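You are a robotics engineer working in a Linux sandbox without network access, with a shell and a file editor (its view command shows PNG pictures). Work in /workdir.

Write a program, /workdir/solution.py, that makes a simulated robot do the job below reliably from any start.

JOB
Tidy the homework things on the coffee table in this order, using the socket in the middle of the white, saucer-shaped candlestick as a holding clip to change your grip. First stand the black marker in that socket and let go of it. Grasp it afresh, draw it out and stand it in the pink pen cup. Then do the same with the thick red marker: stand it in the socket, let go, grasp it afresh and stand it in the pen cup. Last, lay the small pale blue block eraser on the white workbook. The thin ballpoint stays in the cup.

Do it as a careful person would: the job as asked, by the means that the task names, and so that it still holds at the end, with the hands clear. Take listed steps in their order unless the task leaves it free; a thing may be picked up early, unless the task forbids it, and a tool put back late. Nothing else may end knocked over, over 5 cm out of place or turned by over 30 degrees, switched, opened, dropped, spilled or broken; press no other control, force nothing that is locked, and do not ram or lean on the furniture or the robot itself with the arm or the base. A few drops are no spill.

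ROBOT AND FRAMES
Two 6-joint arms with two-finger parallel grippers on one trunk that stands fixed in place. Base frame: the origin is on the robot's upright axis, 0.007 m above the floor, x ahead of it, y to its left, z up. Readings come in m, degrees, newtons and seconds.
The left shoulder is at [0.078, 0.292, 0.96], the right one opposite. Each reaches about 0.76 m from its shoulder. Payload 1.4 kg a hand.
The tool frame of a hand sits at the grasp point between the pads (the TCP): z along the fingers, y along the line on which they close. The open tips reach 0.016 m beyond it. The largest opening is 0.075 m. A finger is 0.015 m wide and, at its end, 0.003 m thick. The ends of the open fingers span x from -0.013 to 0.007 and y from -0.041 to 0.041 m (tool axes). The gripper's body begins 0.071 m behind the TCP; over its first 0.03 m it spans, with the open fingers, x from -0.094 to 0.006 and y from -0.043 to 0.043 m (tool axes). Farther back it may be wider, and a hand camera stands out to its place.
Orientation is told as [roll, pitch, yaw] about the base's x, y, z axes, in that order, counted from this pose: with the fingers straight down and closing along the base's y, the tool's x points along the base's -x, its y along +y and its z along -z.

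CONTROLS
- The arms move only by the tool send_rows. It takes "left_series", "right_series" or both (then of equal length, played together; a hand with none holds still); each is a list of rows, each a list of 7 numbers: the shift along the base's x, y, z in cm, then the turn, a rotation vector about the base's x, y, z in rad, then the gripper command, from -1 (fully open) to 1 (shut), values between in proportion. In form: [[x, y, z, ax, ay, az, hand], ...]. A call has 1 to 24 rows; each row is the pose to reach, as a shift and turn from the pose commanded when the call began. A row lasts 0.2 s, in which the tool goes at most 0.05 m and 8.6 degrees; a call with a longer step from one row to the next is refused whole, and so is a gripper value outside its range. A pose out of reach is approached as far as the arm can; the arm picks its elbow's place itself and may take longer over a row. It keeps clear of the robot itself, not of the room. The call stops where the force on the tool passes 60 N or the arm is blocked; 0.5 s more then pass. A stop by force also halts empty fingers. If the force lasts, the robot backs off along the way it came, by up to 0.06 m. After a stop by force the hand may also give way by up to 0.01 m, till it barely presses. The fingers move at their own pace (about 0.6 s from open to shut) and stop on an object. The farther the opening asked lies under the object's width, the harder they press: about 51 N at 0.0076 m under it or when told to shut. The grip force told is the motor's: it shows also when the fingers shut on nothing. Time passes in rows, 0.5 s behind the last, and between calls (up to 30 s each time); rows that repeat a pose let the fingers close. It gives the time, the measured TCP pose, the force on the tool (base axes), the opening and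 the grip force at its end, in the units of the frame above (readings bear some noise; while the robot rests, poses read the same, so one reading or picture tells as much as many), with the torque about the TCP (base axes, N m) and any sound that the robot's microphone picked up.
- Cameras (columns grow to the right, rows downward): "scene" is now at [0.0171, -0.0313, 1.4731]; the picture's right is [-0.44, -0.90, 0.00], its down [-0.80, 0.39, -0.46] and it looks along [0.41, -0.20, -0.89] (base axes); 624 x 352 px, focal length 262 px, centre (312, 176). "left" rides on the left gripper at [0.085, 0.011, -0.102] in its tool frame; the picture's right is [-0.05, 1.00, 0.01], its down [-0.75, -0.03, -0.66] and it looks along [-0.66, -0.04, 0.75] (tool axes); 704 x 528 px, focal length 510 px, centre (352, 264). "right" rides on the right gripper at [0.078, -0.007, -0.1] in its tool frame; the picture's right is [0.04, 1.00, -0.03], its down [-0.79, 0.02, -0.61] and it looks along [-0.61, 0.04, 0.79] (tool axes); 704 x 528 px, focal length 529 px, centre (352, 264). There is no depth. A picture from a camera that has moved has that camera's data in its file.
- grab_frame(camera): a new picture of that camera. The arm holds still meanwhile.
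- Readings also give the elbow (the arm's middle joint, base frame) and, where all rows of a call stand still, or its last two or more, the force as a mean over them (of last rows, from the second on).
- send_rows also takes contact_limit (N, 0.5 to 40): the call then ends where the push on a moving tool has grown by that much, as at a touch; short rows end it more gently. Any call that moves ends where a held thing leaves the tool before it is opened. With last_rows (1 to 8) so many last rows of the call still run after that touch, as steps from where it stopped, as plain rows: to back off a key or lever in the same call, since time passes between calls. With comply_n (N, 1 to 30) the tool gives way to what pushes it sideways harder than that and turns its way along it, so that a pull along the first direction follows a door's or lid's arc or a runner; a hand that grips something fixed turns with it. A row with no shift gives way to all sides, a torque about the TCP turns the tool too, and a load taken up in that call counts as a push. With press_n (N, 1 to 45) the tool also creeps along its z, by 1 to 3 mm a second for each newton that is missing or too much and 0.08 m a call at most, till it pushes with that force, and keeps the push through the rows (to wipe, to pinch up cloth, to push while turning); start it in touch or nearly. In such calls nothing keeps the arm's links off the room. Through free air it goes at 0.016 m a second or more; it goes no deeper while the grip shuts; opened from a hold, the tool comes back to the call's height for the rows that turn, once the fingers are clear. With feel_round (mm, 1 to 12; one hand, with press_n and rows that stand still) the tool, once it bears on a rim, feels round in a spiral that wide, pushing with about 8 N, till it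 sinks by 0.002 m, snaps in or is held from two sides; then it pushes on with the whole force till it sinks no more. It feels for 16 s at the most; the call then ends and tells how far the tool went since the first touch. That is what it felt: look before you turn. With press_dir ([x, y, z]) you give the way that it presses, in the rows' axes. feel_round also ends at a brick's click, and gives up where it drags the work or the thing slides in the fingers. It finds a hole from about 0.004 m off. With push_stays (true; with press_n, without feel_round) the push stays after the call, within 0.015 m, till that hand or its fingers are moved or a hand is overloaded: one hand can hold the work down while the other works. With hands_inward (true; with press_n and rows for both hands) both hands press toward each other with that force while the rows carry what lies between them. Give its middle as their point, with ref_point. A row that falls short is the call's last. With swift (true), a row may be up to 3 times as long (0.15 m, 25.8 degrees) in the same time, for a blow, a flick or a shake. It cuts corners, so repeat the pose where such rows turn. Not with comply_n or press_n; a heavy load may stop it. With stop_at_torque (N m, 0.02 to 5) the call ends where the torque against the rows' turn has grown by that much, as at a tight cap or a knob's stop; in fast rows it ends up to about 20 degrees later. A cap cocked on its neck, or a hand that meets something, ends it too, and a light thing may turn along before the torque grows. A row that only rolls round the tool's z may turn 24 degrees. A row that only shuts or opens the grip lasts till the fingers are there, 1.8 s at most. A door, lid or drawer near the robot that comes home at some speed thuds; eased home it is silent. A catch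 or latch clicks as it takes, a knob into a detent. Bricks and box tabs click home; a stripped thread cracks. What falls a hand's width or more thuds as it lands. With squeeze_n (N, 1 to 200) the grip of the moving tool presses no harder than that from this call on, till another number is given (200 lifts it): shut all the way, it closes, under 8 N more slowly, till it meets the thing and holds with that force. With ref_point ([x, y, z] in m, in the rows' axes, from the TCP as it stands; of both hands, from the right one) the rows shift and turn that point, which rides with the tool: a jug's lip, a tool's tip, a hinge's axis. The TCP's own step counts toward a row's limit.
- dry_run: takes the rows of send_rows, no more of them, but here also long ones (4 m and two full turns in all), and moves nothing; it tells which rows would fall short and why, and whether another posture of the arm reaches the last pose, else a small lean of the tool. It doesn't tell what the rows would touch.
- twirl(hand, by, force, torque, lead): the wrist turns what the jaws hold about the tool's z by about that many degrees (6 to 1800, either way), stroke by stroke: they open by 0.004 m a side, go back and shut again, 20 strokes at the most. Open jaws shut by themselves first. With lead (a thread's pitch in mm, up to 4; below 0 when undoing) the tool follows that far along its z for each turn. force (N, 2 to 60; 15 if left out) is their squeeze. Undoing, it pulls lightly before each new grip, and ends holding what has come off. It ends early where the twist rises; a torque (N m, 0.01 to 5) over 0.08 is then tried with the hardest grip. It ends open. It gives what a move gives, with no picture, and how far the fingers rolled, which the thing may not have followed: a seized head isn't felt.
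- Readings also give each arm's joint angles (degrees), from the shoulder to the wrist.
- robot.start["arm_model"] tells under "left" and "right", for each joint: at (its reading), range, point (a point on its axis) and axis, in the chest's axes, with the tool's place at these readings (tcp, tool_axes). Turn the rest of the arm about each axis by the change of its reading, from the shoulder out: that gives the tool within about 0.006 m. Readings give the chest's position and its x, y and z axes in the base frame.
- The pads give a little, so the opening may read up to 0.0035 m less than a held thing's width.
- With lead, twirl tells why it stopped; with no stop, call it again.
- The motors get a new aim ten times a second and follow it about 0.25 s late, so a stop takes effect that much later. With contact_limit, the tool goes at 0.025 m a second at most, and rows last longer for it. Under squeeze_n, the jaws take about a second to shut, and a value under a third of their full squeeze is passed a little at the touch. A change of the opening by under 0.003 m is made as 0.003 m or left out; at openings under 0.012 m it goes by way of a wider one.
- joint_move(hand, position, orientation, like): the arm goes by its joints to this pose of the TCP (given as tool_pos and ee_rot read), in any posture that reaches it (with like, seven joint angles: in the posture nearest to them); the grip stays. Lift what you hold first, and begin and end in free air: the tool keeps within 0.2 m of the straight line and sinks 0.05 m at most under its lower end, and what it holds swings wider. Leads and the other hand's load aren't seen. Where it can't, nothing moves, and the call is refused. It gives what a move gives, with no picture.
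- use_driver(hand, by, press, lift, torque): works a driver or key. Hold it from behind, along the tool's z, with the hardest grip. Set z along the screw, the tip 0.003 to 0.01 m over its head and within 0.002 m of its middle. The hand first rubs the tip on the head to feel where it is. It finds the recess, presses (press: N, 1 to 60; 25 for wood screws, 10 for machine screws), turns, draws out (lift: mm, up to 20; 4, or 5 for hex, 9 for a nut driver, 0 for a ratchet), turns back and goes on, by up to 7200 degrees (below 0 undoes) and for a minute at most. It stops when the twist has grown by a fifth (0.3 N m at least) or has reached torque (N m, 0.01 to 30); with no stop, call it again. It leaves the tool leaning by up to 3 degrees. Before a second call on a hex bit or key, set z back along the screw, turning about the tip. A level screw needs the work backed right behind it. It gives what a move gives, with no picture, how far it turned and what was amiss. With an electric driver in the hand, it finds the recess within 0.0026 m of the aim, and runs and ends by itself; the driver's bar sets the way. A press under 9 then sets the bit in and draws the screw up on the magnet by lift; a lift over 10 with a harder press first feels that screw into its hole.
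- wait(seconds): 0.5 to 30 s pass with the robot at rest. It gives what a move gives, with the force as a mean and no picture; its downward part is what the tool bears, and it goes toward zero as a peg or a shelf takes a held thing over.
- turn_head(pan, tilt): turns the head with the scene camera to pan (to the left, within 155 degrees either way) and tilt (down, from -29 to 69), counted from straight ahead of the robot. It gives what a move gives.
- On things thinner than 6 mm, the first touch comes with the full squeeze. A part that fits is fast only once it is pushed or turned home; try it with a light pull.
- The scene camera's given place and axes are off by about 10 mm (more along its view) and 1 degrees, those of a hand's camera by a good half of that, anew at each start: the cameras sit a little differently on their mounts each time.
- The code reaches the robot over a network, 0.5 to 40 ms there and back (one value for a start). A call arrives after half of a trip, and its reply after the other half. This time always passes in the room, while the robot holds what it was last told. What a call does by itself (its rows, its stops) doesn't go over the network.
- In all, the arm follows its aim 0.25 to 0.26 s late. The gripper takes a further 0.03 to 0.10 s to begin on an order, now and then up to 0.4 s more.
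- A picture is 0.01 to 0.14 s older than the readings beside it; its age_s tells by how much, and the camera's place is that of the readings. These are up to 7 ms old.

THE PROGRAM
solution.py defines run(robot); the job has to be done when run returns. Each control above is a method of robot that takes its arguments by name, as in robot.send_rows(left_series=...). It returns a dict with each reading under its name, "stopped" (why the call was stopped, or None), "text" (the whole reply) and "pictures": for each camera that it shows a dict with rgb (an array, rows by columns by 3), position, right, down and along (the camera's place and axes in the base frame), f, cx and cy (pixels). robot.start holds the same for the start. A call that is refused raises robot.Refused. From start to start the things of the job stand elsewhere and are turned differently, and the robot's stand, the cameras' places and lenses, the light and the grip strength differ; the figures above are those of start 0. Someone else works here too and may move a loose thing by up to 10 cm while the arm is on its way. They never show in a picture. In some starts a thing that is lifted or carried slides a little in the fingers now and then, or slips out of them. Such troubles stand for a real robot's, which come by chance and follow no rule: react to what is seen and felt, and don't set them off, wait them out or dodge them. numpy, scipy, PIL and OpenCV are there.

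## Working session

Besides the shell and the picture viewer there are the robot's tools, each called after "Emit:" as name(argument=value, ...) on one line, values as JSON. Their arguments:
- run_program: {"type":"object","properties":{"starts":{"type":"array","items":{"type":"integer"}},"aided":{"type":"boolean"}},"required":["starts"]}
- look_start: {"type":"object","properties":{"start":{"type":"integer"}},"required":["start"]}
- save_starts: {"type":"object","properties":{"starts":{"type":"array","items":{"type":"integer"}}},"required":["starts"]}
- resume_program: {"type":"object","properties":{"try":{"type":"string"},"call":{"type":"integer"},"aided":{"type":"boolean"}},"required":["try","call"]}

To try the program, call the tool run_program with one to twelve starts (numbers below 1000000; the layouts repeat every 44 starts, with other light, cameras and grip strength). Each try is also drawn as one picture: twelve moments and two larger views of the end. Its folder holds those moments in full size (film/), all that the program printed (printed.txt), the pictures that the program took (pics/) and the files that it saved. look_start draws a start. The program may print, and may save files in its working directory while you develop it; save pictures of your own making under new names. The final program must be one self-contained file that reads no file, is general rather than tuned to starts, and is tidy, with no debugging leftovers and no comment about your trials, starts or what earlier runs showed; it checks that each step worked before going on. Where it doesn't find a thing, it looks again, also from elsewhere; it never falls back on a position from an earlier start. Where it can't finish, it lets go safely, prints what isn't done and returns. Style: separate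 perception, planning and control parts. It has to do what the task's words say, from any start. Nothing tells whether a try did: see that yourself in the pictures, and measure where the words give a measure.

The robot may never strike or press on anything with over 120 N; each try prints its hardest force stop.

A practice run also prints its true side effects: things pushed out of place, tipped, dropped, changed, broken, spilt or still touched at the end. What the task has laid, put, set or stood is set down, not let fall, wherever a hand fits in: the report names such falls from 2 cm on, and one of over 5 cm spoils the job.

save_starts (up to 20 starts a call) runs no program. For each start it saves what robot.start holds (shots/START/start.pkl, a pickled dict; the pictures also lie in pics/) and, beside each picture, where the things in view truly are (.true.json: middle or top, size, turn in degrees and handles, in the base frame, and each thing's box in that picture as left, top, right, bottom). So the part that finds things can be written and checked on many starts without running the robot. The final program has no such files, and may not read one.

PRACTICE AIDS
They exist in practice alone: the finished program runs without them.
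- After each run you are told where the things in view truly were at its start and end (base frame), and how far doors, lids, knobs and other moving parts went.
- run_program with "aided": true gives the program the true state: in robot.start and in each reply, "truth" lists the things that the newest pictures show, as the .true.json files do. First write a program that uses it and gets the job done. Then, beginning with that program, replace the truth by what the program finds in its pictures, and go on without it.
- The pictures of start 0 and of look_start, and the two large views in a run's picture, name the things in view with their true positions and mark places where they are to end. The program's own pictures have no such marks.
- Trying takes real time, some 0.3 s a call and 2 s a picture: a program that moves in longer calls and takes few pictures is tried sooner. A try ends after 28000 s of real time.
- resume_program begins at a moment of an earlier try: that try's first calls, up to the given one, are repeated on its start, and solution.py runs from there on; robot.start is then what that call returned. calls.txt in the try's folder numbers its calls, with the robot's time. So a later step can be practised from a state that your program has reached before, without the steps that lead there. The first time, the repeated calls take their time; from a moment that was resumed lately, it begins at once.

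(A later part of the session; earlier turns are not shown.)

```bash
cd /workdir/dev && cat parts/p2b_pens.py parts/p5_control.py; cat t_l3.py
```

```text
# ======================================================================================
# Perception, 3: pens. They are glossy and mirror their surroundings, so they are known by
# their edges alone, whichever side is lighter: both flanks, both ends and the cap's groove.
# ======================================================================================

def facing_pose(body, view):
    """A pen's pose in the camera's axes, spun so that its x points toward the camera."""
    pose = inverse(view.camera()) @ body.pose(view)
    middle, along = origin(pose), axis(pose, 2)
    front = unit(times(dot(middle, along), along) - middle)
    return frame(np.stack([front, np.cross(along, front), along], -1), middle)


def broadside(facing):
    """How much a view of a pen counts: nothing from its end, fully from a little aside."""
    return np.clip(-6 * dot(unit(origin(facing)), axis(facing, 0)) - 0.3, 0, 1)


def pen_contrast(body, views):
    """How a pen stands out from both its sides: a rough measure that bears a few millimetres' error."""
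    z, y = grid(np.linspace(-0.4, 0.45, 10) * body.kind.length, np.array([-1.5, -0.5, 0.5, 1.5]) * body.kind.radius)
    total = 0
    for view in views:
        facing = facing_pose(body, view)
        pixels = view.pixels(place(facing, times(y, Y) + times(z, Z))).reshape(-1, 10, 4, 2)
        left, inner, right = norm(np.diff(sample(view.colours()[0], pixels), axis=2)).T
        contrast = np.maximum(np.minimum(left, right) - 0.3 * inner, 0) * view.shows(pixels.mean(2)).T
        total = total + (0.5 + 0.5 * broadside(facing)) * np.sqrt(saturate(contrast / 4).mean(0))
    return total


def pen_edges(body, view):
    """How clearly the picture shows each piece of the flanks, and each of the three marks."""
    facing = facing_pose(body, view)
    middle, along = origin(facing), axis(facing, 2)
    way = unit(view.pixels(middle + 0.001 * along) - view.pixels(middle))[..., None, None, :]
    marks = body.kind.marks
    hidden_face = marks[:, :1, 2] * (dot(middle, along)[..., None, None] + marks[:, :1, 2]) > 0
    marks = np.where((hidden_face | [[False], [True], [False]])[..., None], marks, marks * [-1, 1, 1])

    def clearness(groups, normal, play):
        points = place(facing[..., None, :, :], groups)
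        pixels = view.pixels(points)
        shown = view.shows(pixels)
        share = (shown / np.maximum(shown.sum(-1, keepdims=True), 5)).astype(np.float32)[..., None, :]
        play = np.clip(0.00045 * view.focal / points[..., 2:].mean(-2, keepdims=True), play, 2.2)
        best = 0
        for step, weight in ((-play, 0.75), (0, 1), (play, 0.75)):
            slopes = [share @ sample(s, pixels + step * normal) for s in view.colours()[1]]
            slope = np.stack(slopes, -1)[..., 0, :, :]
            across, aslant = norm(dot(slope, normal)), norm(dot(slope, normal[..., ::-1] * [1, -1]))
            best = np.maximum(best, weight * (across - aslant))
        return np.where(shown.mean(-1) > 0.35, saturate(best / 1.5), np.nan)

    return clearness(body.kind.flanks, way[..., ::-1] * [1, -1], 0.9), clearness(marks, way, 1.5)


def pen_likeness(body, views):
    """From 0 to 1, how much the pictures look like the pen at its present pose."""
    total = weights = 0
    for view in views:
        weight = broadside(facing_pose(body, view))
        flanks, marks = (np.log((0.12 + np.nan_to_num(clear, nan=0.25)) / 0.37).mean(-1)
                         for clear in pen_edges(body, view))
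        total = total + weight * (flanks + body.mark_share * (marks - flanks))
        weights = weights + weight
    return 0.37 * np.exp(total / np.maximum(weights, 0.6 * len(views))) - 0.12


def pen_colour(body, views, from_part=-0.45):
    """The share of a pen that has its colour, from a part of its length above the middle on."""
    z, y = grid(np.linspace(from_part, 0.46, 8) * body.kind.length, np.linspace(-0.5, 0.5, 5) * body.kind.radius)
    shares = []
    for view in views:
        pixels = view.pixels(place(facing_pose(body, view), times(y, Y) + times(z, Z)))
        pixels = pixels.reshape(pixels.shape[:-2] + (8, 5, 2))
        coloured = body.kind.colour(*np.moveaxis(sample(view.rgb, pixels).astype(np.float32), -1, 0))
        shares.append(np.where(view.shows(pixels[..., 2, :]), coloured, 0.5).mean(-1))
    return np.mean(shares, 0)


def climb(body, views, *searches):
    """Move a pen to where it looks most alike; a search maps its errors' indices to (span, step)."""
    def likeness_at(errors):
        body.error.value = errors
        return pen_likeness(body, views)

    for search in searches:
        offsets = [[0.0]] * 6
        for index, (span, step) in search.items():
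            offsets[index] = np.arange(-span, span + step / 2, step)
        trials = body.error.value + np.stack(grid(*offsets), -1)
        likeness = in_batches(likeness_at, trials)
        best = (likeness - 0.02 * np.log1p(norm(trials / body.error.sigma) ** 2)).argmax()
        body.error.value, body.score = trials[best], likeness[best]
    return body


def most_alike(bodies, least):
    return max([body for body in bodies if body.score > least], key=lambda body: body.score, default=None)


# A pen's errors: shifts along its x (down, as it lies), y (aside) and z, and turns about x and y.
SINK, ASIDE, SLIDE, VEER, PITCH = range(5)
ACROSS = {ASIDE: (0.009, 0.0006), VEER: (3 * DEG, 0.5 * DEG)}
ACROSS_FINELY = {ASIDE: (0.0015, 0.00025), VEER: (1.25 * DEG, 0.25 * DEG)}
LENGTHWISE = {SLIDE: (0.09, 0.001)}
SHIFT_FINELY = {SINK: (0.002, 0.001), ASIDE: (0.001, 0.0005), SLIDE: (0.004, 0.0005)}
PITCH_FINELY = {SINK: (0.003, 0.0005), PITCH: (2 * DEG, 0.25 * DEG)}
SETTLED = {PITCH: (1.2 * DEG, 0.2 * DEG), SLIDE: (0.003, 0.001)}
IN_THE_FINGERS = {PITCH: (16 * DEG, 0.4 * DEG), SLIDE: (0.05, 0.0008)}


def measure_held(load, views):
    """How a pen sits in the fingers: as it was grasped, unless it is plainly seen to have slid."""
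    views = [view.duplicate() for view in views]
    for view in views:
        view.hide_hand(margin=0)
        for edge in view.known_edges:
            cv2.polylines(view.free, [edge.round().astype(np.int32)], True, 0, 7)
    steady = climb(Held(load.kind, load.local()), views, ACROSS_FINELY, SETTLED, ACROSS_FINELY)
    slid = climb(Held(load.kind, load.local()), views,
                 ACROSS_FINELY, IN_THE_FINGERS, ACROSS_FINELY, PITCH_FINELY, SHIFT_FINELY)
    return slid if slid.score > steady.score + 0.08 and lower_end_clearness(slid, views) > 0.4 else steady


def lower_end_clearness(body, views):
    return max(np.nan_to_num(pen_edges(body, view)[1][0]) for view in views)


# ======================================================================================
# Control
# ======================================================================================

class Setback(Exception):
    """A step did not go as planned; the job looks again and decides what to do."""


class OutOfSight(Setback):
    """A place cannot be looked at."""


class Arm:
    """Moves one arm in true coordinates, allowing for its calibration and its joints' friction."""

    FRICTION_LAG = np.array([0.19, 0.72, 0.22, 0.25, 0.36, 0.26]) * DEG + BACKLASH

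    def __init__(self, robot, side):
        self.robot, self.side, self.calibration = robot, side, Calibration(side)
        self.other = self.load = self.lost = None
        self.grip = -1.0
        self.told_joints, self.backlash, self.lag = np.zeros((3, 6))
        self.note(robot.start)
        self.look(robot.start['pictures'].get(side))

    def note(self, reply):
        rotation = Rotation.from_euler('xyz', reply[self.side + '_ee_rot'], degrees=True)
        told = frame(rotation.as_matrix(), reply[self.side + '_tool_pos']) @ FINGERS_DOWN
        before, self.told_joints = self.told_joints, self.calibration.nominal.joints(told)
        self.backlash = np.clip(self.backlash + before - self.told_joints, -BACKLASH, BACKLASH)
        self.opening = reply[self.side + '_gripper_width']

    def linkage(self):
        return self.calibration.linkage()

    def offset(self, told):
        """How far the joints truly are from these readings, apart from their backlash."""
        calibration = self.calibration
        return calibration.joint_error.value + self.view.slack.value + calibration.nominal.droop(told)

    def readings_for(self, joints):
        return joints - self.offset(joints - self.offset(joints))

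    def joints(self):
        return self.told_joints + self.offset(self.told_joints) + self.backlash

    def joints_for(self, poses):
        return self.linkage().joints(poses)

    def pose(self):
        return self.linkage().tool(self.joints())

    def mount(self):
        return self.view.mount()

    def look(self, picture=None):
        picture = picture or self.robot.grab_frame(camera=self.side)['pictures'][self.side]
        self.view = HandView(picture, self.calibration, self.told_joints, self.backlash, self.opening)
        return self.masked(self.view) if self.calibration.done else self.view

    def masked(self, view):
        view.hide_hand()
        if self.load:
            view.hide(Outline(self.load, view).pixels, margin=3)
        return view

    def blank_view(self):
        """The latest view with only the hand, as it is now, masked: for planning the next."""
        view = copy.copy(self.view)
        view.opening = self.opening
        return self.masked(view)

    def send(self, changes):
        """Play rows, each given as a shift and a rotation vector from where the call begins."""
        rows = [[*map(float, np.r_[100 * moved, turned]), self.grip] for moved, turned in changes]
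        try:
            reply = self.robot.send_rows(**{self.side + '_series': rows})
        except self.robot.Refused as refusal:
            raise Setback(f'a move was refused: {refusal}') from refusal
        self.note(reply)
        if self.load and self.opening < 0.006:
            self.lost, self.load = (self.load.kind, origin(self.pose() @ self.load.local())), None
            raise Setback(f'the {self.lost[0].name} slipped out of the fingers')
        if reply['stopped']:
            raise Setback(f"the {self.side} arm stopped: {reply['stopped']}")

    def follow(self, waypoints, pace=1.0):
        """Go through joint waypoints; the command leads each joint by its friction lag."""
        corners = self.readings_for(np.vstack([self.joints(), waypoints]))
        fine = np.linspace(corners[:-1], corners[1:], 40, axis=1).reshape(-1, 6)
        poses = self.calibration.nominal.tool(fine)
        steps = inverse(poses[:-1]) @ poses[1:]
        rows = np.r_[0, np.cumsum(np.maximum(norm(origin(steps)) / 0.025, norm(turn_of(steps)) / (5 * DEG)))]
        eased = np.interp(np.linspace(0, 1, int(rows[-1] / pace) + 3), [0, 0.2, 0.8, 1], [0, 0.13, 0.87, 1])
        path = np.transpose([np.interp(eased * rows[-1], rows, column) for column in fine.T])
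        commands = [path[0] + self.lag]
        for before, q in zip(path, path[1:]):
            self.lag = np.clip(self.lag + 12 * (q - before), -self.FRICTION_LAG, self.FRICTION_LAG)
            commands.append(q + self.lag)
        commands.append(commands[-1])
        for first in range(0, len(commands) - 1, 24):
            part = self.calibration.nominal.tool(commands[first:first + 25])
            self.play(part)
            if norm(origin(part[-1] - self.calibration.nominal.tool(self.told_joints))) > 0.035:
                self.play(part[::-1])
                raise Setback(f'the {self.side} arm was held up on its way')

    def play(self, poses):
        """Command these poses in turn; the first stands for the present command."""
        self.send(zip(origin(poses[1:] - poses[0]), turn_of(poses[1:] @ inverse(poses[0]))))

    def glide(self, goal, pace=0.5):
        """Go in a straight line."""
        start = self.pose()
        part = np.linspace(0, 1, 7)[1:]
        poses = turn(times(part, turn_of(goal @ inverse(start)))) @ start
        poses[:, :3, 3] = origin(start) + times(part, origin(goal) - origin(start))
        self.follow(self.joints_for(poses), pace)

    def approach(self, goal, way, gaps):
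        """Go to a pose by stops at these distances before it; no joint that bears weight reverses."""
        for gap in gaps:
            if dot(origin(goal) - origin(self.pose()), way) > gap + 0.001:
                self.glide(shift(-gap * way) @ goal)

    def descend_to(self, goal):
        """Come to a pose from above, as the arm does most exactly."""
        if self.joints_for(goal)[1] < self.joints()[1] + 0.7 * DEG:
            self.glide(shift(0.03 * Z) @ goal)
        self.approach(goal, -Z, [0.006])
        self.glide(goal)

    def inch(self, offset):
        """A short step that the joints' friction has already been taken up for."""
        joints = np.linspace(self.joints(), self.joints_for(shift(offset) @ self.pose()), 3)
        self.play(self.calibration.nominal.tool(self.readings_for(joints)))

    def touch_down(self, goal, beyond, way=-Z):
        """Go on till the tool or its load is borne; gives how far beyond the goal that was."""
        def depth():
            return dot(origin(self.pose()) - origin(goal), way)

        self.glide(shift(0.002 * way) @ self.pose())
        pressed = 0.0
        while depth() < beyond:
            before = depth()
            step = 0.003 if pressed > 0.002 else np.clip(0.3 * abs(before), 0.003, 0.009)
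            astray = origin(self.pose()) - origin(goal) - before * way
            self.inch(step * way - np.clip(0.4 * astray, -0.001, 0.001))
            pressed = max(0.0, min(pressed, 0.0022) + step - (depth() - before) - 0.0003)
            if pressed > 0.003 and step < 0.004:
                reached = depth()
                if not self.load:
                    self.inch(-pressed * way)
                return min(reached, beyond)
        return np.inf

    def open(self, opening=FULLY_OPEN):
        self.load = None
        if abs(opening - self.opening) > 0.002 or self.grip == 1:
            self.grip = float(max(-1, 1 - 2 * opening / FULLY_OPEN))
            self.send([(0 * Z, 0 * Z)] * 3)

    def grasp(self, kind, pose):
        """Shut the fingers on a thing at this pose and note how it sits between them."""
        before, self.grip = self.opening, 1.0
        self.send([(0 * Z, 0 * Z)] * 4)
        held = inverse(self.pose()) @ pose
        width = kind.extent()[abs(held[1, :3]).argmax()]
        if not width - 0.007 < self.opening < width + 0.006:
            self.open(before)
            raise Setback(f'the fingers did not shut on the {kind.name}')
        if isinstance(kind, Pen):
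            along = unit(axis(held, 2) * [1, 0, 1])
            middle = origin(swing(axis(held, 2), along) @ held) * [1, 0, 1]
            held = frame(np.transpose([np.cross(Y, along), Y, along]), middle)
        self.load = Held(kind, held)
from lib import *
WIDE={ASIDE:(0.02,0.0008),VEER:(3*DEG,0.6*DEG)}
def det(W,v,p,cues,steps,hide=False,n=10):
    G=[];u=v
    if hide and RED in W.things: u=v.duplicate();u.hide(Outline(W.things[RED],v).pixels,4)
    for cue in cues:
        def make(at,yaw):
            b=W.resting(BLACK,at,yaw,.003);b.cue=cue;return b
        G+=sweep(u,make,p,.12,n)
    F=[climb(W.resting(BLACK,origin(b),turn_of(b)[2]+fl,.003),[v],*steps) for b in map(footing,G) for fl in(0,np.pi)]
    F=[b for b in F if pen_colour(b,[v])>.55 and not(RED in W.things and run_together(b,W.things[RED]))]
    return most_alike(F,0)
S0=(ACROSS_FINELY,LENGTHWISE,ACROSS,LENGTHWISE,ACROSS_FINELY,SHIFT_FINELY)
S1=(WIDE,LENGTHWISE,ACROSS,LENGTHWISE,ACROSS_FINELY,SHIFT_FINELY)
S2=(ACROSS,LENGTHWISE,ACROSS,LENGTHWISE,ACROSS_FINELY,SHIFT_FINELY)
VAR={'now':(['bluish'],S0),'hide':(['bluish'],S0,True),'hideS2':(['bluish'],S2,True),'3cue':(['bluish','dark','white'],S0,True,6)}
R=[]
for n,o in enumerate(itertools.chain(data('01[689]*'),data('02[02]*'))):
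    t=o['T'].get('black')
    if n%2!=int(sys.argv[1]) or not t or t.get('tilt',0)<85 or not o['done'] or o['load'] or 'candlestick' not in o['things'] or o['i']>200: continue
    W=world_of(o);v=Plain(o);p=tpos(o['T'],'black')+offset(o);b=W.resting(BLACK,p,np.radians(t['yaw']-90),.003)
    vis=Outline(b,v).visible.mean();d=origin(v.camera())-p
    if vis<.75 or unit(d)[2]<.75: continue
    r=dict(run=o['run'],i=o['i'],d=norm(d),vis=vis)
    for k,a in VAR.items():
        t0=time.time();f=det(W,v,p,*a);r[k]=(f.score,*origin(inverse(footing(b))@footing(f))[:2],time.time()-t0) if f else (0,1,1,0)
    R.append(r)
pickle.dump(R,open('/tmp/l3_%s.pkl'%sys.argv[1],'wb'))
```

```bash
cd /workdir/dev && cat parts/p2_fit.py
```

```text
# ======================================================================================
# Perception, 1: what is estimated
# ======================================================================================

class Unknown:
    """Numbers that are estimated, with a prior belief that they are near zero."""

    def __init__(self, *sigma):
        self.sigma = np.maximum(sigma, 1e-7)
        self.value = np.zeros(len(sigma))


def lathe(*profile):
    """Corner points of a convex solid of revolution about z, from (radius, height) pairs."""
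    ring = heading(np.linspace(0, 2 * np.pi, 36, endpoint=False))
    return np.vstack([radius * ring + height * Z for radius, height in profile])


def block(length, width, height):
    return np.array(list(itertools.product((-.5, .5), (-.5, .5), (0, 1)))) * [length, width, height]


class Kind:
    """What a thing looks like: its convex shape, the cue that shows its edge, its colour test."""

    def __init__(self, name, corners, cue, colour, size_sigma=(0.005, 0.005), yaw_step=180):
        self.name, self.corners, self.cue, self.colour = name, corners, cue, colour
        self.size = Unknown(*size_sigma)
        self.size_axes = [0, 1, 2] if len(size_sigma) == 3 else [0, 0, 1]
        self.yaws = np.arange(0, 180, yaw_step) * DEG
        self.rest = np.eye(4)

    def sized(self, points):
        return points * (1 + self.size.value[..., None, self.size_axes])

    def extent(self):
        return np.ptp(self.sized(self.corners), axis=0)


class Pen(Kind):
    """A pen's z runs from its middle to its cap; at rest it lies along x."""

    def __init__(self, name, length, radius, cue, colour):
        stations, radii = np.array([-0.5, 0.22, 0.5]) * length, np.array([0.92, 1, 0.62]) * radius
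        super().__init__(name, lathe(*zip(radii, stations)), cue, colour, (0.03, 0.003), yaw_step=1.5)
        self.length, self.radius = length, radius
        self.rest = shift(radius * Z) @ turn(np.pi / 2 * Y)
        z = np.linspace(-0.485, 0.485, 40).reshape(4, 1, 10) * length
        y = np.where(z < stations[1], 0.93 * radius, np.interp(z, stations, radii)) * [[1], [-1]]
        self.flanks = (times(y, Y) + times(z, Z)).reshape(8, 10, 3)
        arc = heading(np.linspace(-40, 40, 7) * DEG)
        self.marks = radii[:, None, None] * arc + times(stations, Z)[:, None]


def whitish(r, g, b):
    return np.min([r, g, b], 0) > np.maximum(45, 0.6 * np.max([r, g, b], 0))


def reddish(r, g, b):
    return r > 1.15 * g + 10


def pale_blue(r, g, b):
    """Blue, or washed out by the sun."""
    return (b > 50) & (b > 0.98 * r) & (g > 0.98 * r) | (np.min([r, g, b], 0) > 175)


def partly_black(r, g, b):
    """For rows of pixels across a pen, which mirrors other colours on most of its width."""
    return ((r < 1.15 * g + 8) & (b < 1.4 * g + 8) & (g < 170)).any(-1)


def red_not_black(r, g, b):
    return reddish(r, g, b).any(-1) & ~partly_black(r, g, b)


def any_colour(r, g, b):
    return r >= 0


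CANDLESTICK = Kind('candlestick', lathe((0.0584, 0.009)), 'white', whitish)
SOCKET = Kind('socket', place(shift(0.033 * Z) @ turn(-0.19 * Y), lathe((0.011, 0))), 'dark', any_colour)
CUP = Kind('pen cup', lathe((0.0355, 0.0515), (0.0431, 0.125)), 'red', reddish)
WORKBOOK = Kind('workbook', block(0.297, 0.21, 0.014), 'white', whitish, (0.01, 0.01, 0.01), 1.5)
ERASER = Kind('eraser', block(0.060, 0.0225, 0.026), 'blue', pale_blue, (0.06, 0.07, 0.07), 6)
BLACK = Pen('black marker', 0.215, 0.0075, 'bluish', partly_black)
RED = Pen('red marker', 0.185, 0.0075, 'red', red_not_black)
BALLPOINT = Pen('ballpoint', 0.175, 0.004, 'dark', lambda r, g, b: any_colour(r, g, b).any(-1))

SOCKET_FLOOR, SOCKET_TOP = 0.005, 0.035
CUP_FLOOR, CUP_TOP, CUP_FLOOR_RADIUS, CUP_TOP_RADIUS = 0.004, 0.125, 0.0215, 0.040


class Table:
    """The table top; its height is measured, starting from that of a usual coffee table."""

    def __init__(self):
        self.error = Unknown(0.04)

    def height(self):
        return 0.43 + self.error.value[..., 0]

    def pose(self, view=None):
        return shift(times(self.height(), Z))

    def unknowns(self):
        return [self.error]


class InHand:
    """The carrier of whatever rides with the hand that takes the picture."""

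    def pose(self, view):
        return view.tool()

    def unknowns(self):
        return []


class Body:
    """A thing whose pose on its carrier is known up to an error that is estimated."""

    def __init__(self, kind, carrier, guess, sigma):
        self.kind, self.carrier, self.guess, self.error = kind, carrier, guess, Unknown(*sigma)
        self.cue, self.score = kind.cue, 0.0
        self.mark_share = 0.15 if isinstance(carrier, Body) else 0.5

    def local(self):
        return self.guess @ nudge(self.error.value)

    def pose(self, view=None):
        return self.carrier.pose(view) @ self.local()

    def position(self):
        return origin(self.pose())

    def corners(self):
        return place(self.pose(), self.kind.sized(self.kind.corners))

    def in_camera(self, view, points):
        return place(inverse(view.camera()) @ self.pose(view), self.kind.sized(points))

    def unknowns(self):
        return [self.error, self.kind.size, *self.carrier.unknowns()]

    def silhouette(self, pixels):
        """Indices of the corners along the outline, given the corners' pixels."""
        hull = cv2.convexHull(pixels.astype(np.float32), returnPoints=False)[:, 0]
        return np.r_[hull, hull[0]]


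class Held(Body):
    """A thing between the pads: it can slide along them and turn about their line."""

    def __init__(self, kind, held):
        self.pivot = frame(held[:3, :3], 0.006 * Z)
        sigma = [0.0012, 0.0005, 0.0025, 0.7 * DEG, 1 * DEG, 0]
        super().__init__(kind, InHand(), inverse(self.pivot) @ held, sigma)

    def local(self):
        return self.pivot @ nudge(self.error.value) @ self.guess

    def grip(self):
        """The tool's pose in the frame at a pen's lower end."""
        return shift(self.kind.length / 2 * Z) @ inverse(self.local())


class Finger(Body):
    """A finger's outline as the hand's own camera sees it: outer edge, tip, inner edge."""

    EDGE = np.array([(6.1, 20.9, -47), (5.9, 7, -13.2), (5.4, 2.7, 13.7), (5, 1.3, 15),
                     (3.8, 0.1, 14.6), (-4.3, -0.6, 12.6), (-19.6, 0.2, -0.2), (-45, 2, -28)]) / 1000

    def __init__(self, sign, opening):
        edge = (self.EDGE + opening / 2 * Y) * [1, sign, 1]
        super().__init__(Kind('finger', edge, 'steady', any_colour), InHand(), np.eye(4), np.zeros(6))

    def silhouette(self, pixels):
        return np.arange(len(pixels))


# ======================================================================================
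# Perception, 2: pictures, and the fitting of outlines to their edges
# ======================================================================================

# Each cue turns a picture into one in which a thing is lighter than its ground,
# scaled so that a faint edge has a slope of about 1: (function of r, g, b; blur in pixels).
CUES = {
    'white': (lambda r, g, b: np.minimum(g, b) / 7, 0.7),
    'red': (lambda r, g, b: (r - g) / 5, 0.7),
    'blue': (lambda r, g, b: (1.6 * b - 0.6 * r) / 6, 0.7),
    'bluish': (lambda r, g, b: np.log((b + 15) / (r + 15)) / 0.007, 1.2),
    'blue on white': (lambda r, g, b: np.log((b + 15) / (r + 15)) / 0.02, 0.9),
    'dark': (lambda r, g, b: -np.log(r + g + 2 * b + 80) / 0.05, 0.7),
}
CUE_ON_PAPER = {'blue': 'blue on white', 'bluish': 'dark', 'red': 'red'}


def sample(image, pixels, mode=cv2.INTER_LINEAR):
    count = pixels.size // 2
    where = np.zeros((count // 256 + 1, 256, 2), np.float32)
    where.reshape(-1, 2)[:count] = np.clip(pixels, -9999, 9999).reshape(-1, 2)
    values = cv2.remap(image, where, None, mode).reshape((-1,) + image.shape[2:])
    return values[:count].reshape(pixels.shape[:-1] + image.shape[2:])


def slopes_of(image):
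    return np.dstack([cv2.Sobel(image, -1, 1, 0), cv2.Sobel(image, -1, 0, 1)]) / 8


def edge_strength(across, along):
    """The slope across an outline, as far as the picture's edge runs the outline's way."""
    return np.maximum(across - 1.5 * abs(along), 0)


def saturate(strength):
    return strength / (strength + 1)


class View:
    """One picture; subclasses know where its camera was."""

    def __init__(self, picture):
        self.rgb, self.focal = picture['rgb'], picture['f']
        self.centre = np.array([picture['cx'], picture['cy']]) - 0.5
        axes = Rotation.from_matrix(np.transpose([picture[k] for k in ('right', 'down', 'along')]))
        self.told = frame(axes.as_matrix(), picture['position'])
        self.free = np.pad(np.ones(np.subtract(self.rgb.shape[:2], 4), np.uint8), 2)
        self.known_edges = []

    def pixels(self, points):
        return points[..., :2] / np.maximum(points[..., 2:], 0.01) * self.focal + self.centre

    def project(self, points):
        return self.pixels(place(inverse(self.camera()), points))

    def rays(self, pixels):
        """Directions in the camera's axes."""
        return unit(np.concatenate([(pixels - self.centre) / self.focal, 0 * pixels[..., :1] + 1], -1))

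    def on_level(self, pixels, height):
        camera = self.camera()
        rays = self.rays(pixels) @ camera[:3, :3].T
        return origin(camera) + times((height - camera[2, 3]) / np.minimum(rays[..., 2], -0.05), rays)

    def shows(self, pixels):
        return sample(self.free, pixels, cv2.INTER_NEAREST) > 0

    @functools.lru_cache(maxsize=10)
    def cue(self, name):
        """The cue's picture and its slopes."""
        function, blur = CUES[name]
        image = cv2.GaussianBlur(function(*cv2.split(self.rgb.astype(np.float32))), (0, 0), blur)
        return image, slopes_of(image)

    @functools.lru_cache(maxsize=4)
    def colours(self):
        """Lightness and two hues, and their slopes along the rows and along the columns."""
        r, g, b = cv2.split(np.log(self.rgb.astype(np.float32) + 18))
        parts = ((r + g + b) / 0.11, 0.6), ((r - g) / 0.05, 1.0), ((b - r) / 0.02, 1.2)
        image = np.dstack([cv2.GaussianBlur(part, (0, 0), blur) for part, blur in parts])
        return image, [np.ascontiguousarray(slopes) for slopes in np.dsplit(slopes_of(image), 2)]

    def duplicate(self):
        """The same view with a mask of its own."""
        view = copy.copy(self)
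        view.free = self.free.copy()
        return view

    def hide(self, pixels, margin):
        polygon = [np.clip(pixels, -9999, 9999).round().astype(np.int32)]
        cv2.fillPoly(self.free, polygon, 0)
        cv2.polylines(self.free, polygon, True, 0, 2 * margin)


class SceneView(View):
    def __init__(self, picture, mount_error):
        super().__init__(picture)
        self.mount_error, self.slack = mount_error, Unknown(*[0.003] * 3, *[0.2 * DEG] * 3)

    def camera(self):
        return self.told @ nudge(self.mount_error.value + self.slack.value)

    def unknowns(self):
        return [self.mount_error, self.slack]


class Calibration:
    """How an arm's root, its joints and its camera's mount differ from what the robot tells."""

    def __init__(self, side):
        self.nominal, self.done = Linkage(side), False
        self.root_error = Unknown(0.009, 0.003, 0.003, 0.003, 0.006, 0.003)
        self.joint_error = Unknown(*np.array([1, 1.3, 2.2, 3.5, 2, 3]) * DEG)
        self.mount_error = Unknown(0.006, 0.006, 0.012, *[0.6 * DEG] * 3)

    def linkage(self):
        root_error = nudge(self.root_error.value) @ turn(ROOT_LEAN * Y)
        return Linkage(self.nominal.side, root_error, self.joint_error.value)

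    def unknowns(self):
        return [self.root_error, self.joint_error, self.mount_error]


class HandView(View):
    def __init__(self, picture, calibration, told_joints, backlash, opening):
        super().__init__(picture)
        self.calibration, self.opening = calibration, opening
        self.joints = told_joints + backlash + calibration.nominal.droop(told_joints)
        self.told_mount = inverse(calibration.nominal.tool(told_joints)) @ self.told
        self.slack = Unknown(*[0.06 * DEG] * 6)

    def tool(self):
        error = self.calibration.joint_error.value + self.slack.value
        return self.calibration.linkage().tool(self.joints + error)

    def mount(self):
        return self.told_mount @ nudge(self.calibration.mount_error.value)

    def camera(self):
        return self.tool() @ self.mount()

    def unknowns(self):
        return self.calibration.unknowns() + [self.slack]

    def hide_hand(self, margin=3):
        """Mask the hand and nothing else."""
        self.free = np.pad(np.ones(np.subtract(self.rgb.shape[:2], 4), np.uint8), 2)
        base = np.array([(-0.075, 0.002, -0.06), (0.006, 0, -0.08), (0.006, 0.028, -0.07)])
        finger = np.vstack([Finger.EDGE, base]) + (self.opening / 2 + 0.001 * (margin == 0)) * Y
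        body = np.array([(6, -70, -67), (6, 70, -67), (6, 70, -120), (6, -70, -120)]) / 1000
        for part in (finger, finger * [1, -1, 1], body):
            self.hide(self.pixels(place(inverse(self.mount()), part)), margin)


class Outline:
    """Points on a body's silhouette in one view, and the picture's edges that match them."""

    def __init__(self, body, view):
        self.body, self.view = body, view
        corners = body.kind.corners
        seen = body.in_camera(view, corners)
        pixels = view.pixels(seen)
        order = body.silhouette(pixels)
        sides = np.diff(pixels[order], axis=0)
        way = np.r_[0, np.cumsum(norm(np.diff(seen[order], axis=0)))]
        count = int(np.clip(norm(sides).sum() / 2.5, 32, 200))
        at = np.interp((np.arange(count) + 0.5) / count * way[-1], way, np.arange(len(way)))
        side, part = at.astype(int), (at % 1)[:, None]
        a, b = order[side], order[side + 1]
        self.points = corners[a] + part * (corners[b] - corners[a])
        self.pixels = view.pixels(seen[a] + part * (seen[b] - seen[a]))
        self.normals = unit(sides[side, ::-1] * [1, -1])
        self.visible = view.shows(self.pixels)
        self.weights = np.zeros(count)

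    def strength(self, pixels):
        """How strong an edge like the outline's the picture has at these pixels."""
        cue = self.body.cue
        slope = sample(self.view.cue(cue)[1], pixels)
        across, along = (ndimage.uniform_filter1d(dot(slope, direction), 3, mode='wrap')
                         for direction in (-self.normals, self.normals[:, ::-1] * [1, -1]))
        return edge_strength(abs(across) if cue == 'steady' else across, along) * self.view.shows(pixels)

    def support(self, faint=1.0):
        """From 0 to 1, how well each point lies on an edge, with the unknowns as they are now."""
        return saturate(self.strength(self.view.pixels(self.body.in_camera(self.view, self.points))) / faint)

    def match(self, reach):
        """Move each point along its normal to the best edge within reach."""
        steps = np.linspace(-reach, reach, 25)
        strength = self.strength(self.beside(*steps))
        best = (np.sqrt(strength) * (1 - 0.25 * (steps[:, None] / reach) ** 2)).argmax(0)
        self.pixels = self.pixels + times(steps[best], self.normals)
        self.weights = saturate(strength.T[np.arange(len(best)), best]) * self.visible
        return self

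    def beside(self, *steps):
        """The outline's pixels, moved outward by each of these steps."""
        return self.pixels + np.multiply.outer(steps, self.normals)

    def edge_score(self):
        """From 0 to 1, how much of the visible outline, on all its sides, lies on edges of its cue."""
        support = saturate(self.strength(self.beside(-1, 0, 1)).max(0))[self.visible]
        lopsided = norm((support - support.mean()) @ self.normals[self.visible]) / len(support)
        return (support.mean() - 0.7 * lopsided) * min(1, 0.6 + 0.6 * self.visible.mean())

    def border_score(self):
        """Likewise, but for any two colours that meet there; a line on a plain ground doesn't count."""
        def size(changes):
            return norm(ndimage.uniform_filter1d(changes, 5, axis=-2, mode='wrap'))

        colours, slopes = self.view.colours()
        slope = np.stack([sample(part, self.beside(-1, 0, 1)) for part in slopes], -1)
        across, along = (size(dot(slope, direction[:, None]))
                         for direction in (self.normals, self.normals[:, ::-1] * [1, -1]))
        inner, outer = sample(colours, self.beside(-0.013 * self.view.focal, 0.013 * self.view.focal))
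        support = saturate(np.minimum(edge_strength(across, along).max(0), size(outer - inner) / 2))
        return support[self.visible].mean() * min(1, 0.3 + self.visible.mean()) - 0.12

    def score(self):
        if self.visible.mean() < 0.15:
            return 0.0
        return self.border_score() if self.body.kind in (WORKBOOK, ERASER) else self.edge_score()

    def has_its_colour(self):
        seen = self.pixels[self.visible]
        if len(seen) < 5:
            return False
        inside = 0.65 * seen + 0.35 * seen.mean(0)
        colours = sample(self.view.rgb, inside).astype(float)
        return self.body.kind.colour(*colours.T).mean() > 0.4

    def misfit(self):
        return dot(self.view.pixels(self.body.in_camera(self.view, self.points)) - self.pixels,
                   self.normals)

    def unknowns(self):
        return self.body.unknowns() + self.view.unknowns()


def linearise(function, unknowns, step=1e-6):
    """The function's value and its slopes, from one call on a stack of changed unknowns."""
    values = [u.value for u in unknowns]
    count = sum(map(len, values))
    changes = np.split(step * np.eye(count + 1, count, -1), np.cumsum([len(v) for v in values]), 1)
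    for u, change in zip(unknowns, changes):
        u.value = u.value + change
    result = function()
    for u, value in zip(unknowns, values):
        u.value = value
    return result[0], (result[1:] - result[0]) / step


def adjust(outlines, unknowns, tolerance, rounds=2):
    """Robust least squares: change the unknowns so that the outlines lie on their edges."""
    ends = np.cumsum([len(u.value) for u in unknowns])
    columns = {u: np.arange(end - len(u.value), end) for u, end in zip(unknowns, ends)}
    sigma = np.concatenate([u.sigma for u in unknowns])
    for _ in range(rounds):
        matrix = np.eye(len(sigma))
        pull = -np.concatenate([u.value for u in unknowns]) / sigma
        for outline in outlines:
            used = [u for u in outline.unknowns() if u in columns]
            misfit, slopes = linearise(outline.misfit, used)
            index = np.concatenate([columns[u] for u in used])
            slopes = slopes * sigma[index, None]
            weights = 0.2 * outline.weights / (1 + (misfit / tolerance) ** 2) ** 2
            matrix[np.ix_(index, index)] += (slopes * weights) @ slopes.T
            pull[index] -= (slopes * weights) @ misfit
        step = np.linalg.solve(matrix, pull) * sigma
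        for u in unknowns:
            u.value = u.value + step[columns[u]]


def fit(bodies, views, unknowns, reaches=(6, 4, 2.5, 2)):
    """Pull the bodies' outlines onto the pictures' edges; gives the matched outlines."""
    for reach in reaches:
        outlines = [Outline(body, view).match(reach) for body in bodies for view in views]
        adjust(outlines, unknowns, reach)
    for outline in outlines:
        outline.weights = outline.weights / (1 + (outline.misfit() / 1.5) ** 2) ** 2
    return outlines


def best_fit(bodies, views, least):
    """Fit each of these guesses to the views; gives the one that fits best, if well enough."""
    best = None
    for body in bodies:
        fit([body], views, [body.error])
        outlines = [Outline(body, view) for view in views]
        body.score = np.mean([o.score() * o.has_its_colour() for o in outlines])
        if body.score > least:
            best, least = body, body.score
    return best


def fit_fingers(views):
    """Find the camera's mount from the open fingers, the only edges that all views share."""
    doubled = 0
    for view in views:
        slope = view.cue('dark')[1] @ [1, 1j]
        doubled = doubled + slope ** 2 / (abs(slope) ** 2 + 0.3) / len(views)
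    slope = 12 * np.sqrt(doubled) * abs(doubled) ** 1.5
    steady = np.dstack([slope.real, slope.imag]).astype(np.float32)
    view = views[0].duplicate()
    view.cue = lambda name: (None, steady)
    fingers = [Finger(sign, view.opening) for sign in (1, -1)]
    error = view.calibration.mount_error
    outlines = [Outline(finger, view) for finger in fingers]
    across = np.arange(-0.016, 0.0161, 0.0008)
    trials = []
    for depth in np.arange(-0.03, 0.031, 0.003):
        error.value = np.stack(grid(across, across, depth, 0, 0, 0), -1)
        support = sum(outline.support().mean(-1) for outline in outlines)
        trials.append((support.max(), tuple(error.value[support.argmax()])))
    error.value = np.array(max(trials)[1])
    return fit(fingers, [view], [error], reaches=(5, 4, 3, 2, 2))


def sweep(view, make, centre, radius, count):
    """The best few places and turns on the table for an outline, as bodies made by `make`."""
    first = make(centre, 0.0)
    corners = first.corners()
    level, reach = corners[:, 2].mean(), norm(np.ptp(corners, axis=0))
    centre = np.r_[centre[:2], level]
    cell = max(0.0016, 0.7 * norm(centre - origin(view.camera())) / view.focal)
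    inner, border = int(radius / cell), int(0.6 * reach / cell)
    ticks = np.arange(-inner - border, inner + border + 1) * cell
    pixels = view.project(centre + times(ticks[None, :], X) + times(ticks[:, None], Y))
    slope = slopes_of(sample(view.cue(first.cue)[0], pixels))
    free = cv2.erode(view.shows(pixels).astype(np.float32), np.ones((3, 3)))
    edges = []
    for c, s, _ in heading(np.arange(24) * 15 * DEG).tolist():
        strength = edge_strength(-c * slope[..., 0] - s * slope[..., 1], s * slope[..., 0] - c * slope[..., 1])
        edges.append(saturate(strength) * free)
    size = 2 * inner + 1
    scores = []
    for yaw in first.kind.yaws:
        spots = view.on_level(Outline(make(centre, yaw), view).pixels, level) - centre
        normals = np.cross(Z, np.roll(spots, -1, 0) - np.roll(spots, 1, 0))
        bins = np.round(np.arctan2(normals[:, 1], normals[:, 0]) / (15 * DEG)).astype(int) % 24
        halves = (spots @ heading(yaw + np.pi / 2) > 0).astype(int)
        cells = np.clip(np.round(spots / cell).astype(int) + border, 0, 2 * border)
        support, seen = np.zeros((2, 2, size, size), np.float32)
        for i in np.linspace(0, len(spots) - 1, 48).astype(int):
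            window = np.s_[cells[i, 1]:cells[i, 1] + size, cells[i, 0]:cells[i, 0] + size]
            support[halves[i]] += edges[bins[i]][window]
            seen[halves[i]] += free[window]
        support /= seen + 8
        scores.append(support[0] * support[1])
    scores = np.array(scores)
    top = scores.max(0)
    rows, columns = np.nonzero((top == ndimage.maximum_filter(top, 9)) & (top > 0.02))
    order = np.argsort(-top[rows, columns])[:count]
    return [make(centre + cell * np.array([c - inner, r - inner, 0]), first.kind.yaws[scores[:, r, c].argmax()])
            for r, c in zip(rows[order], columns[order])]
```

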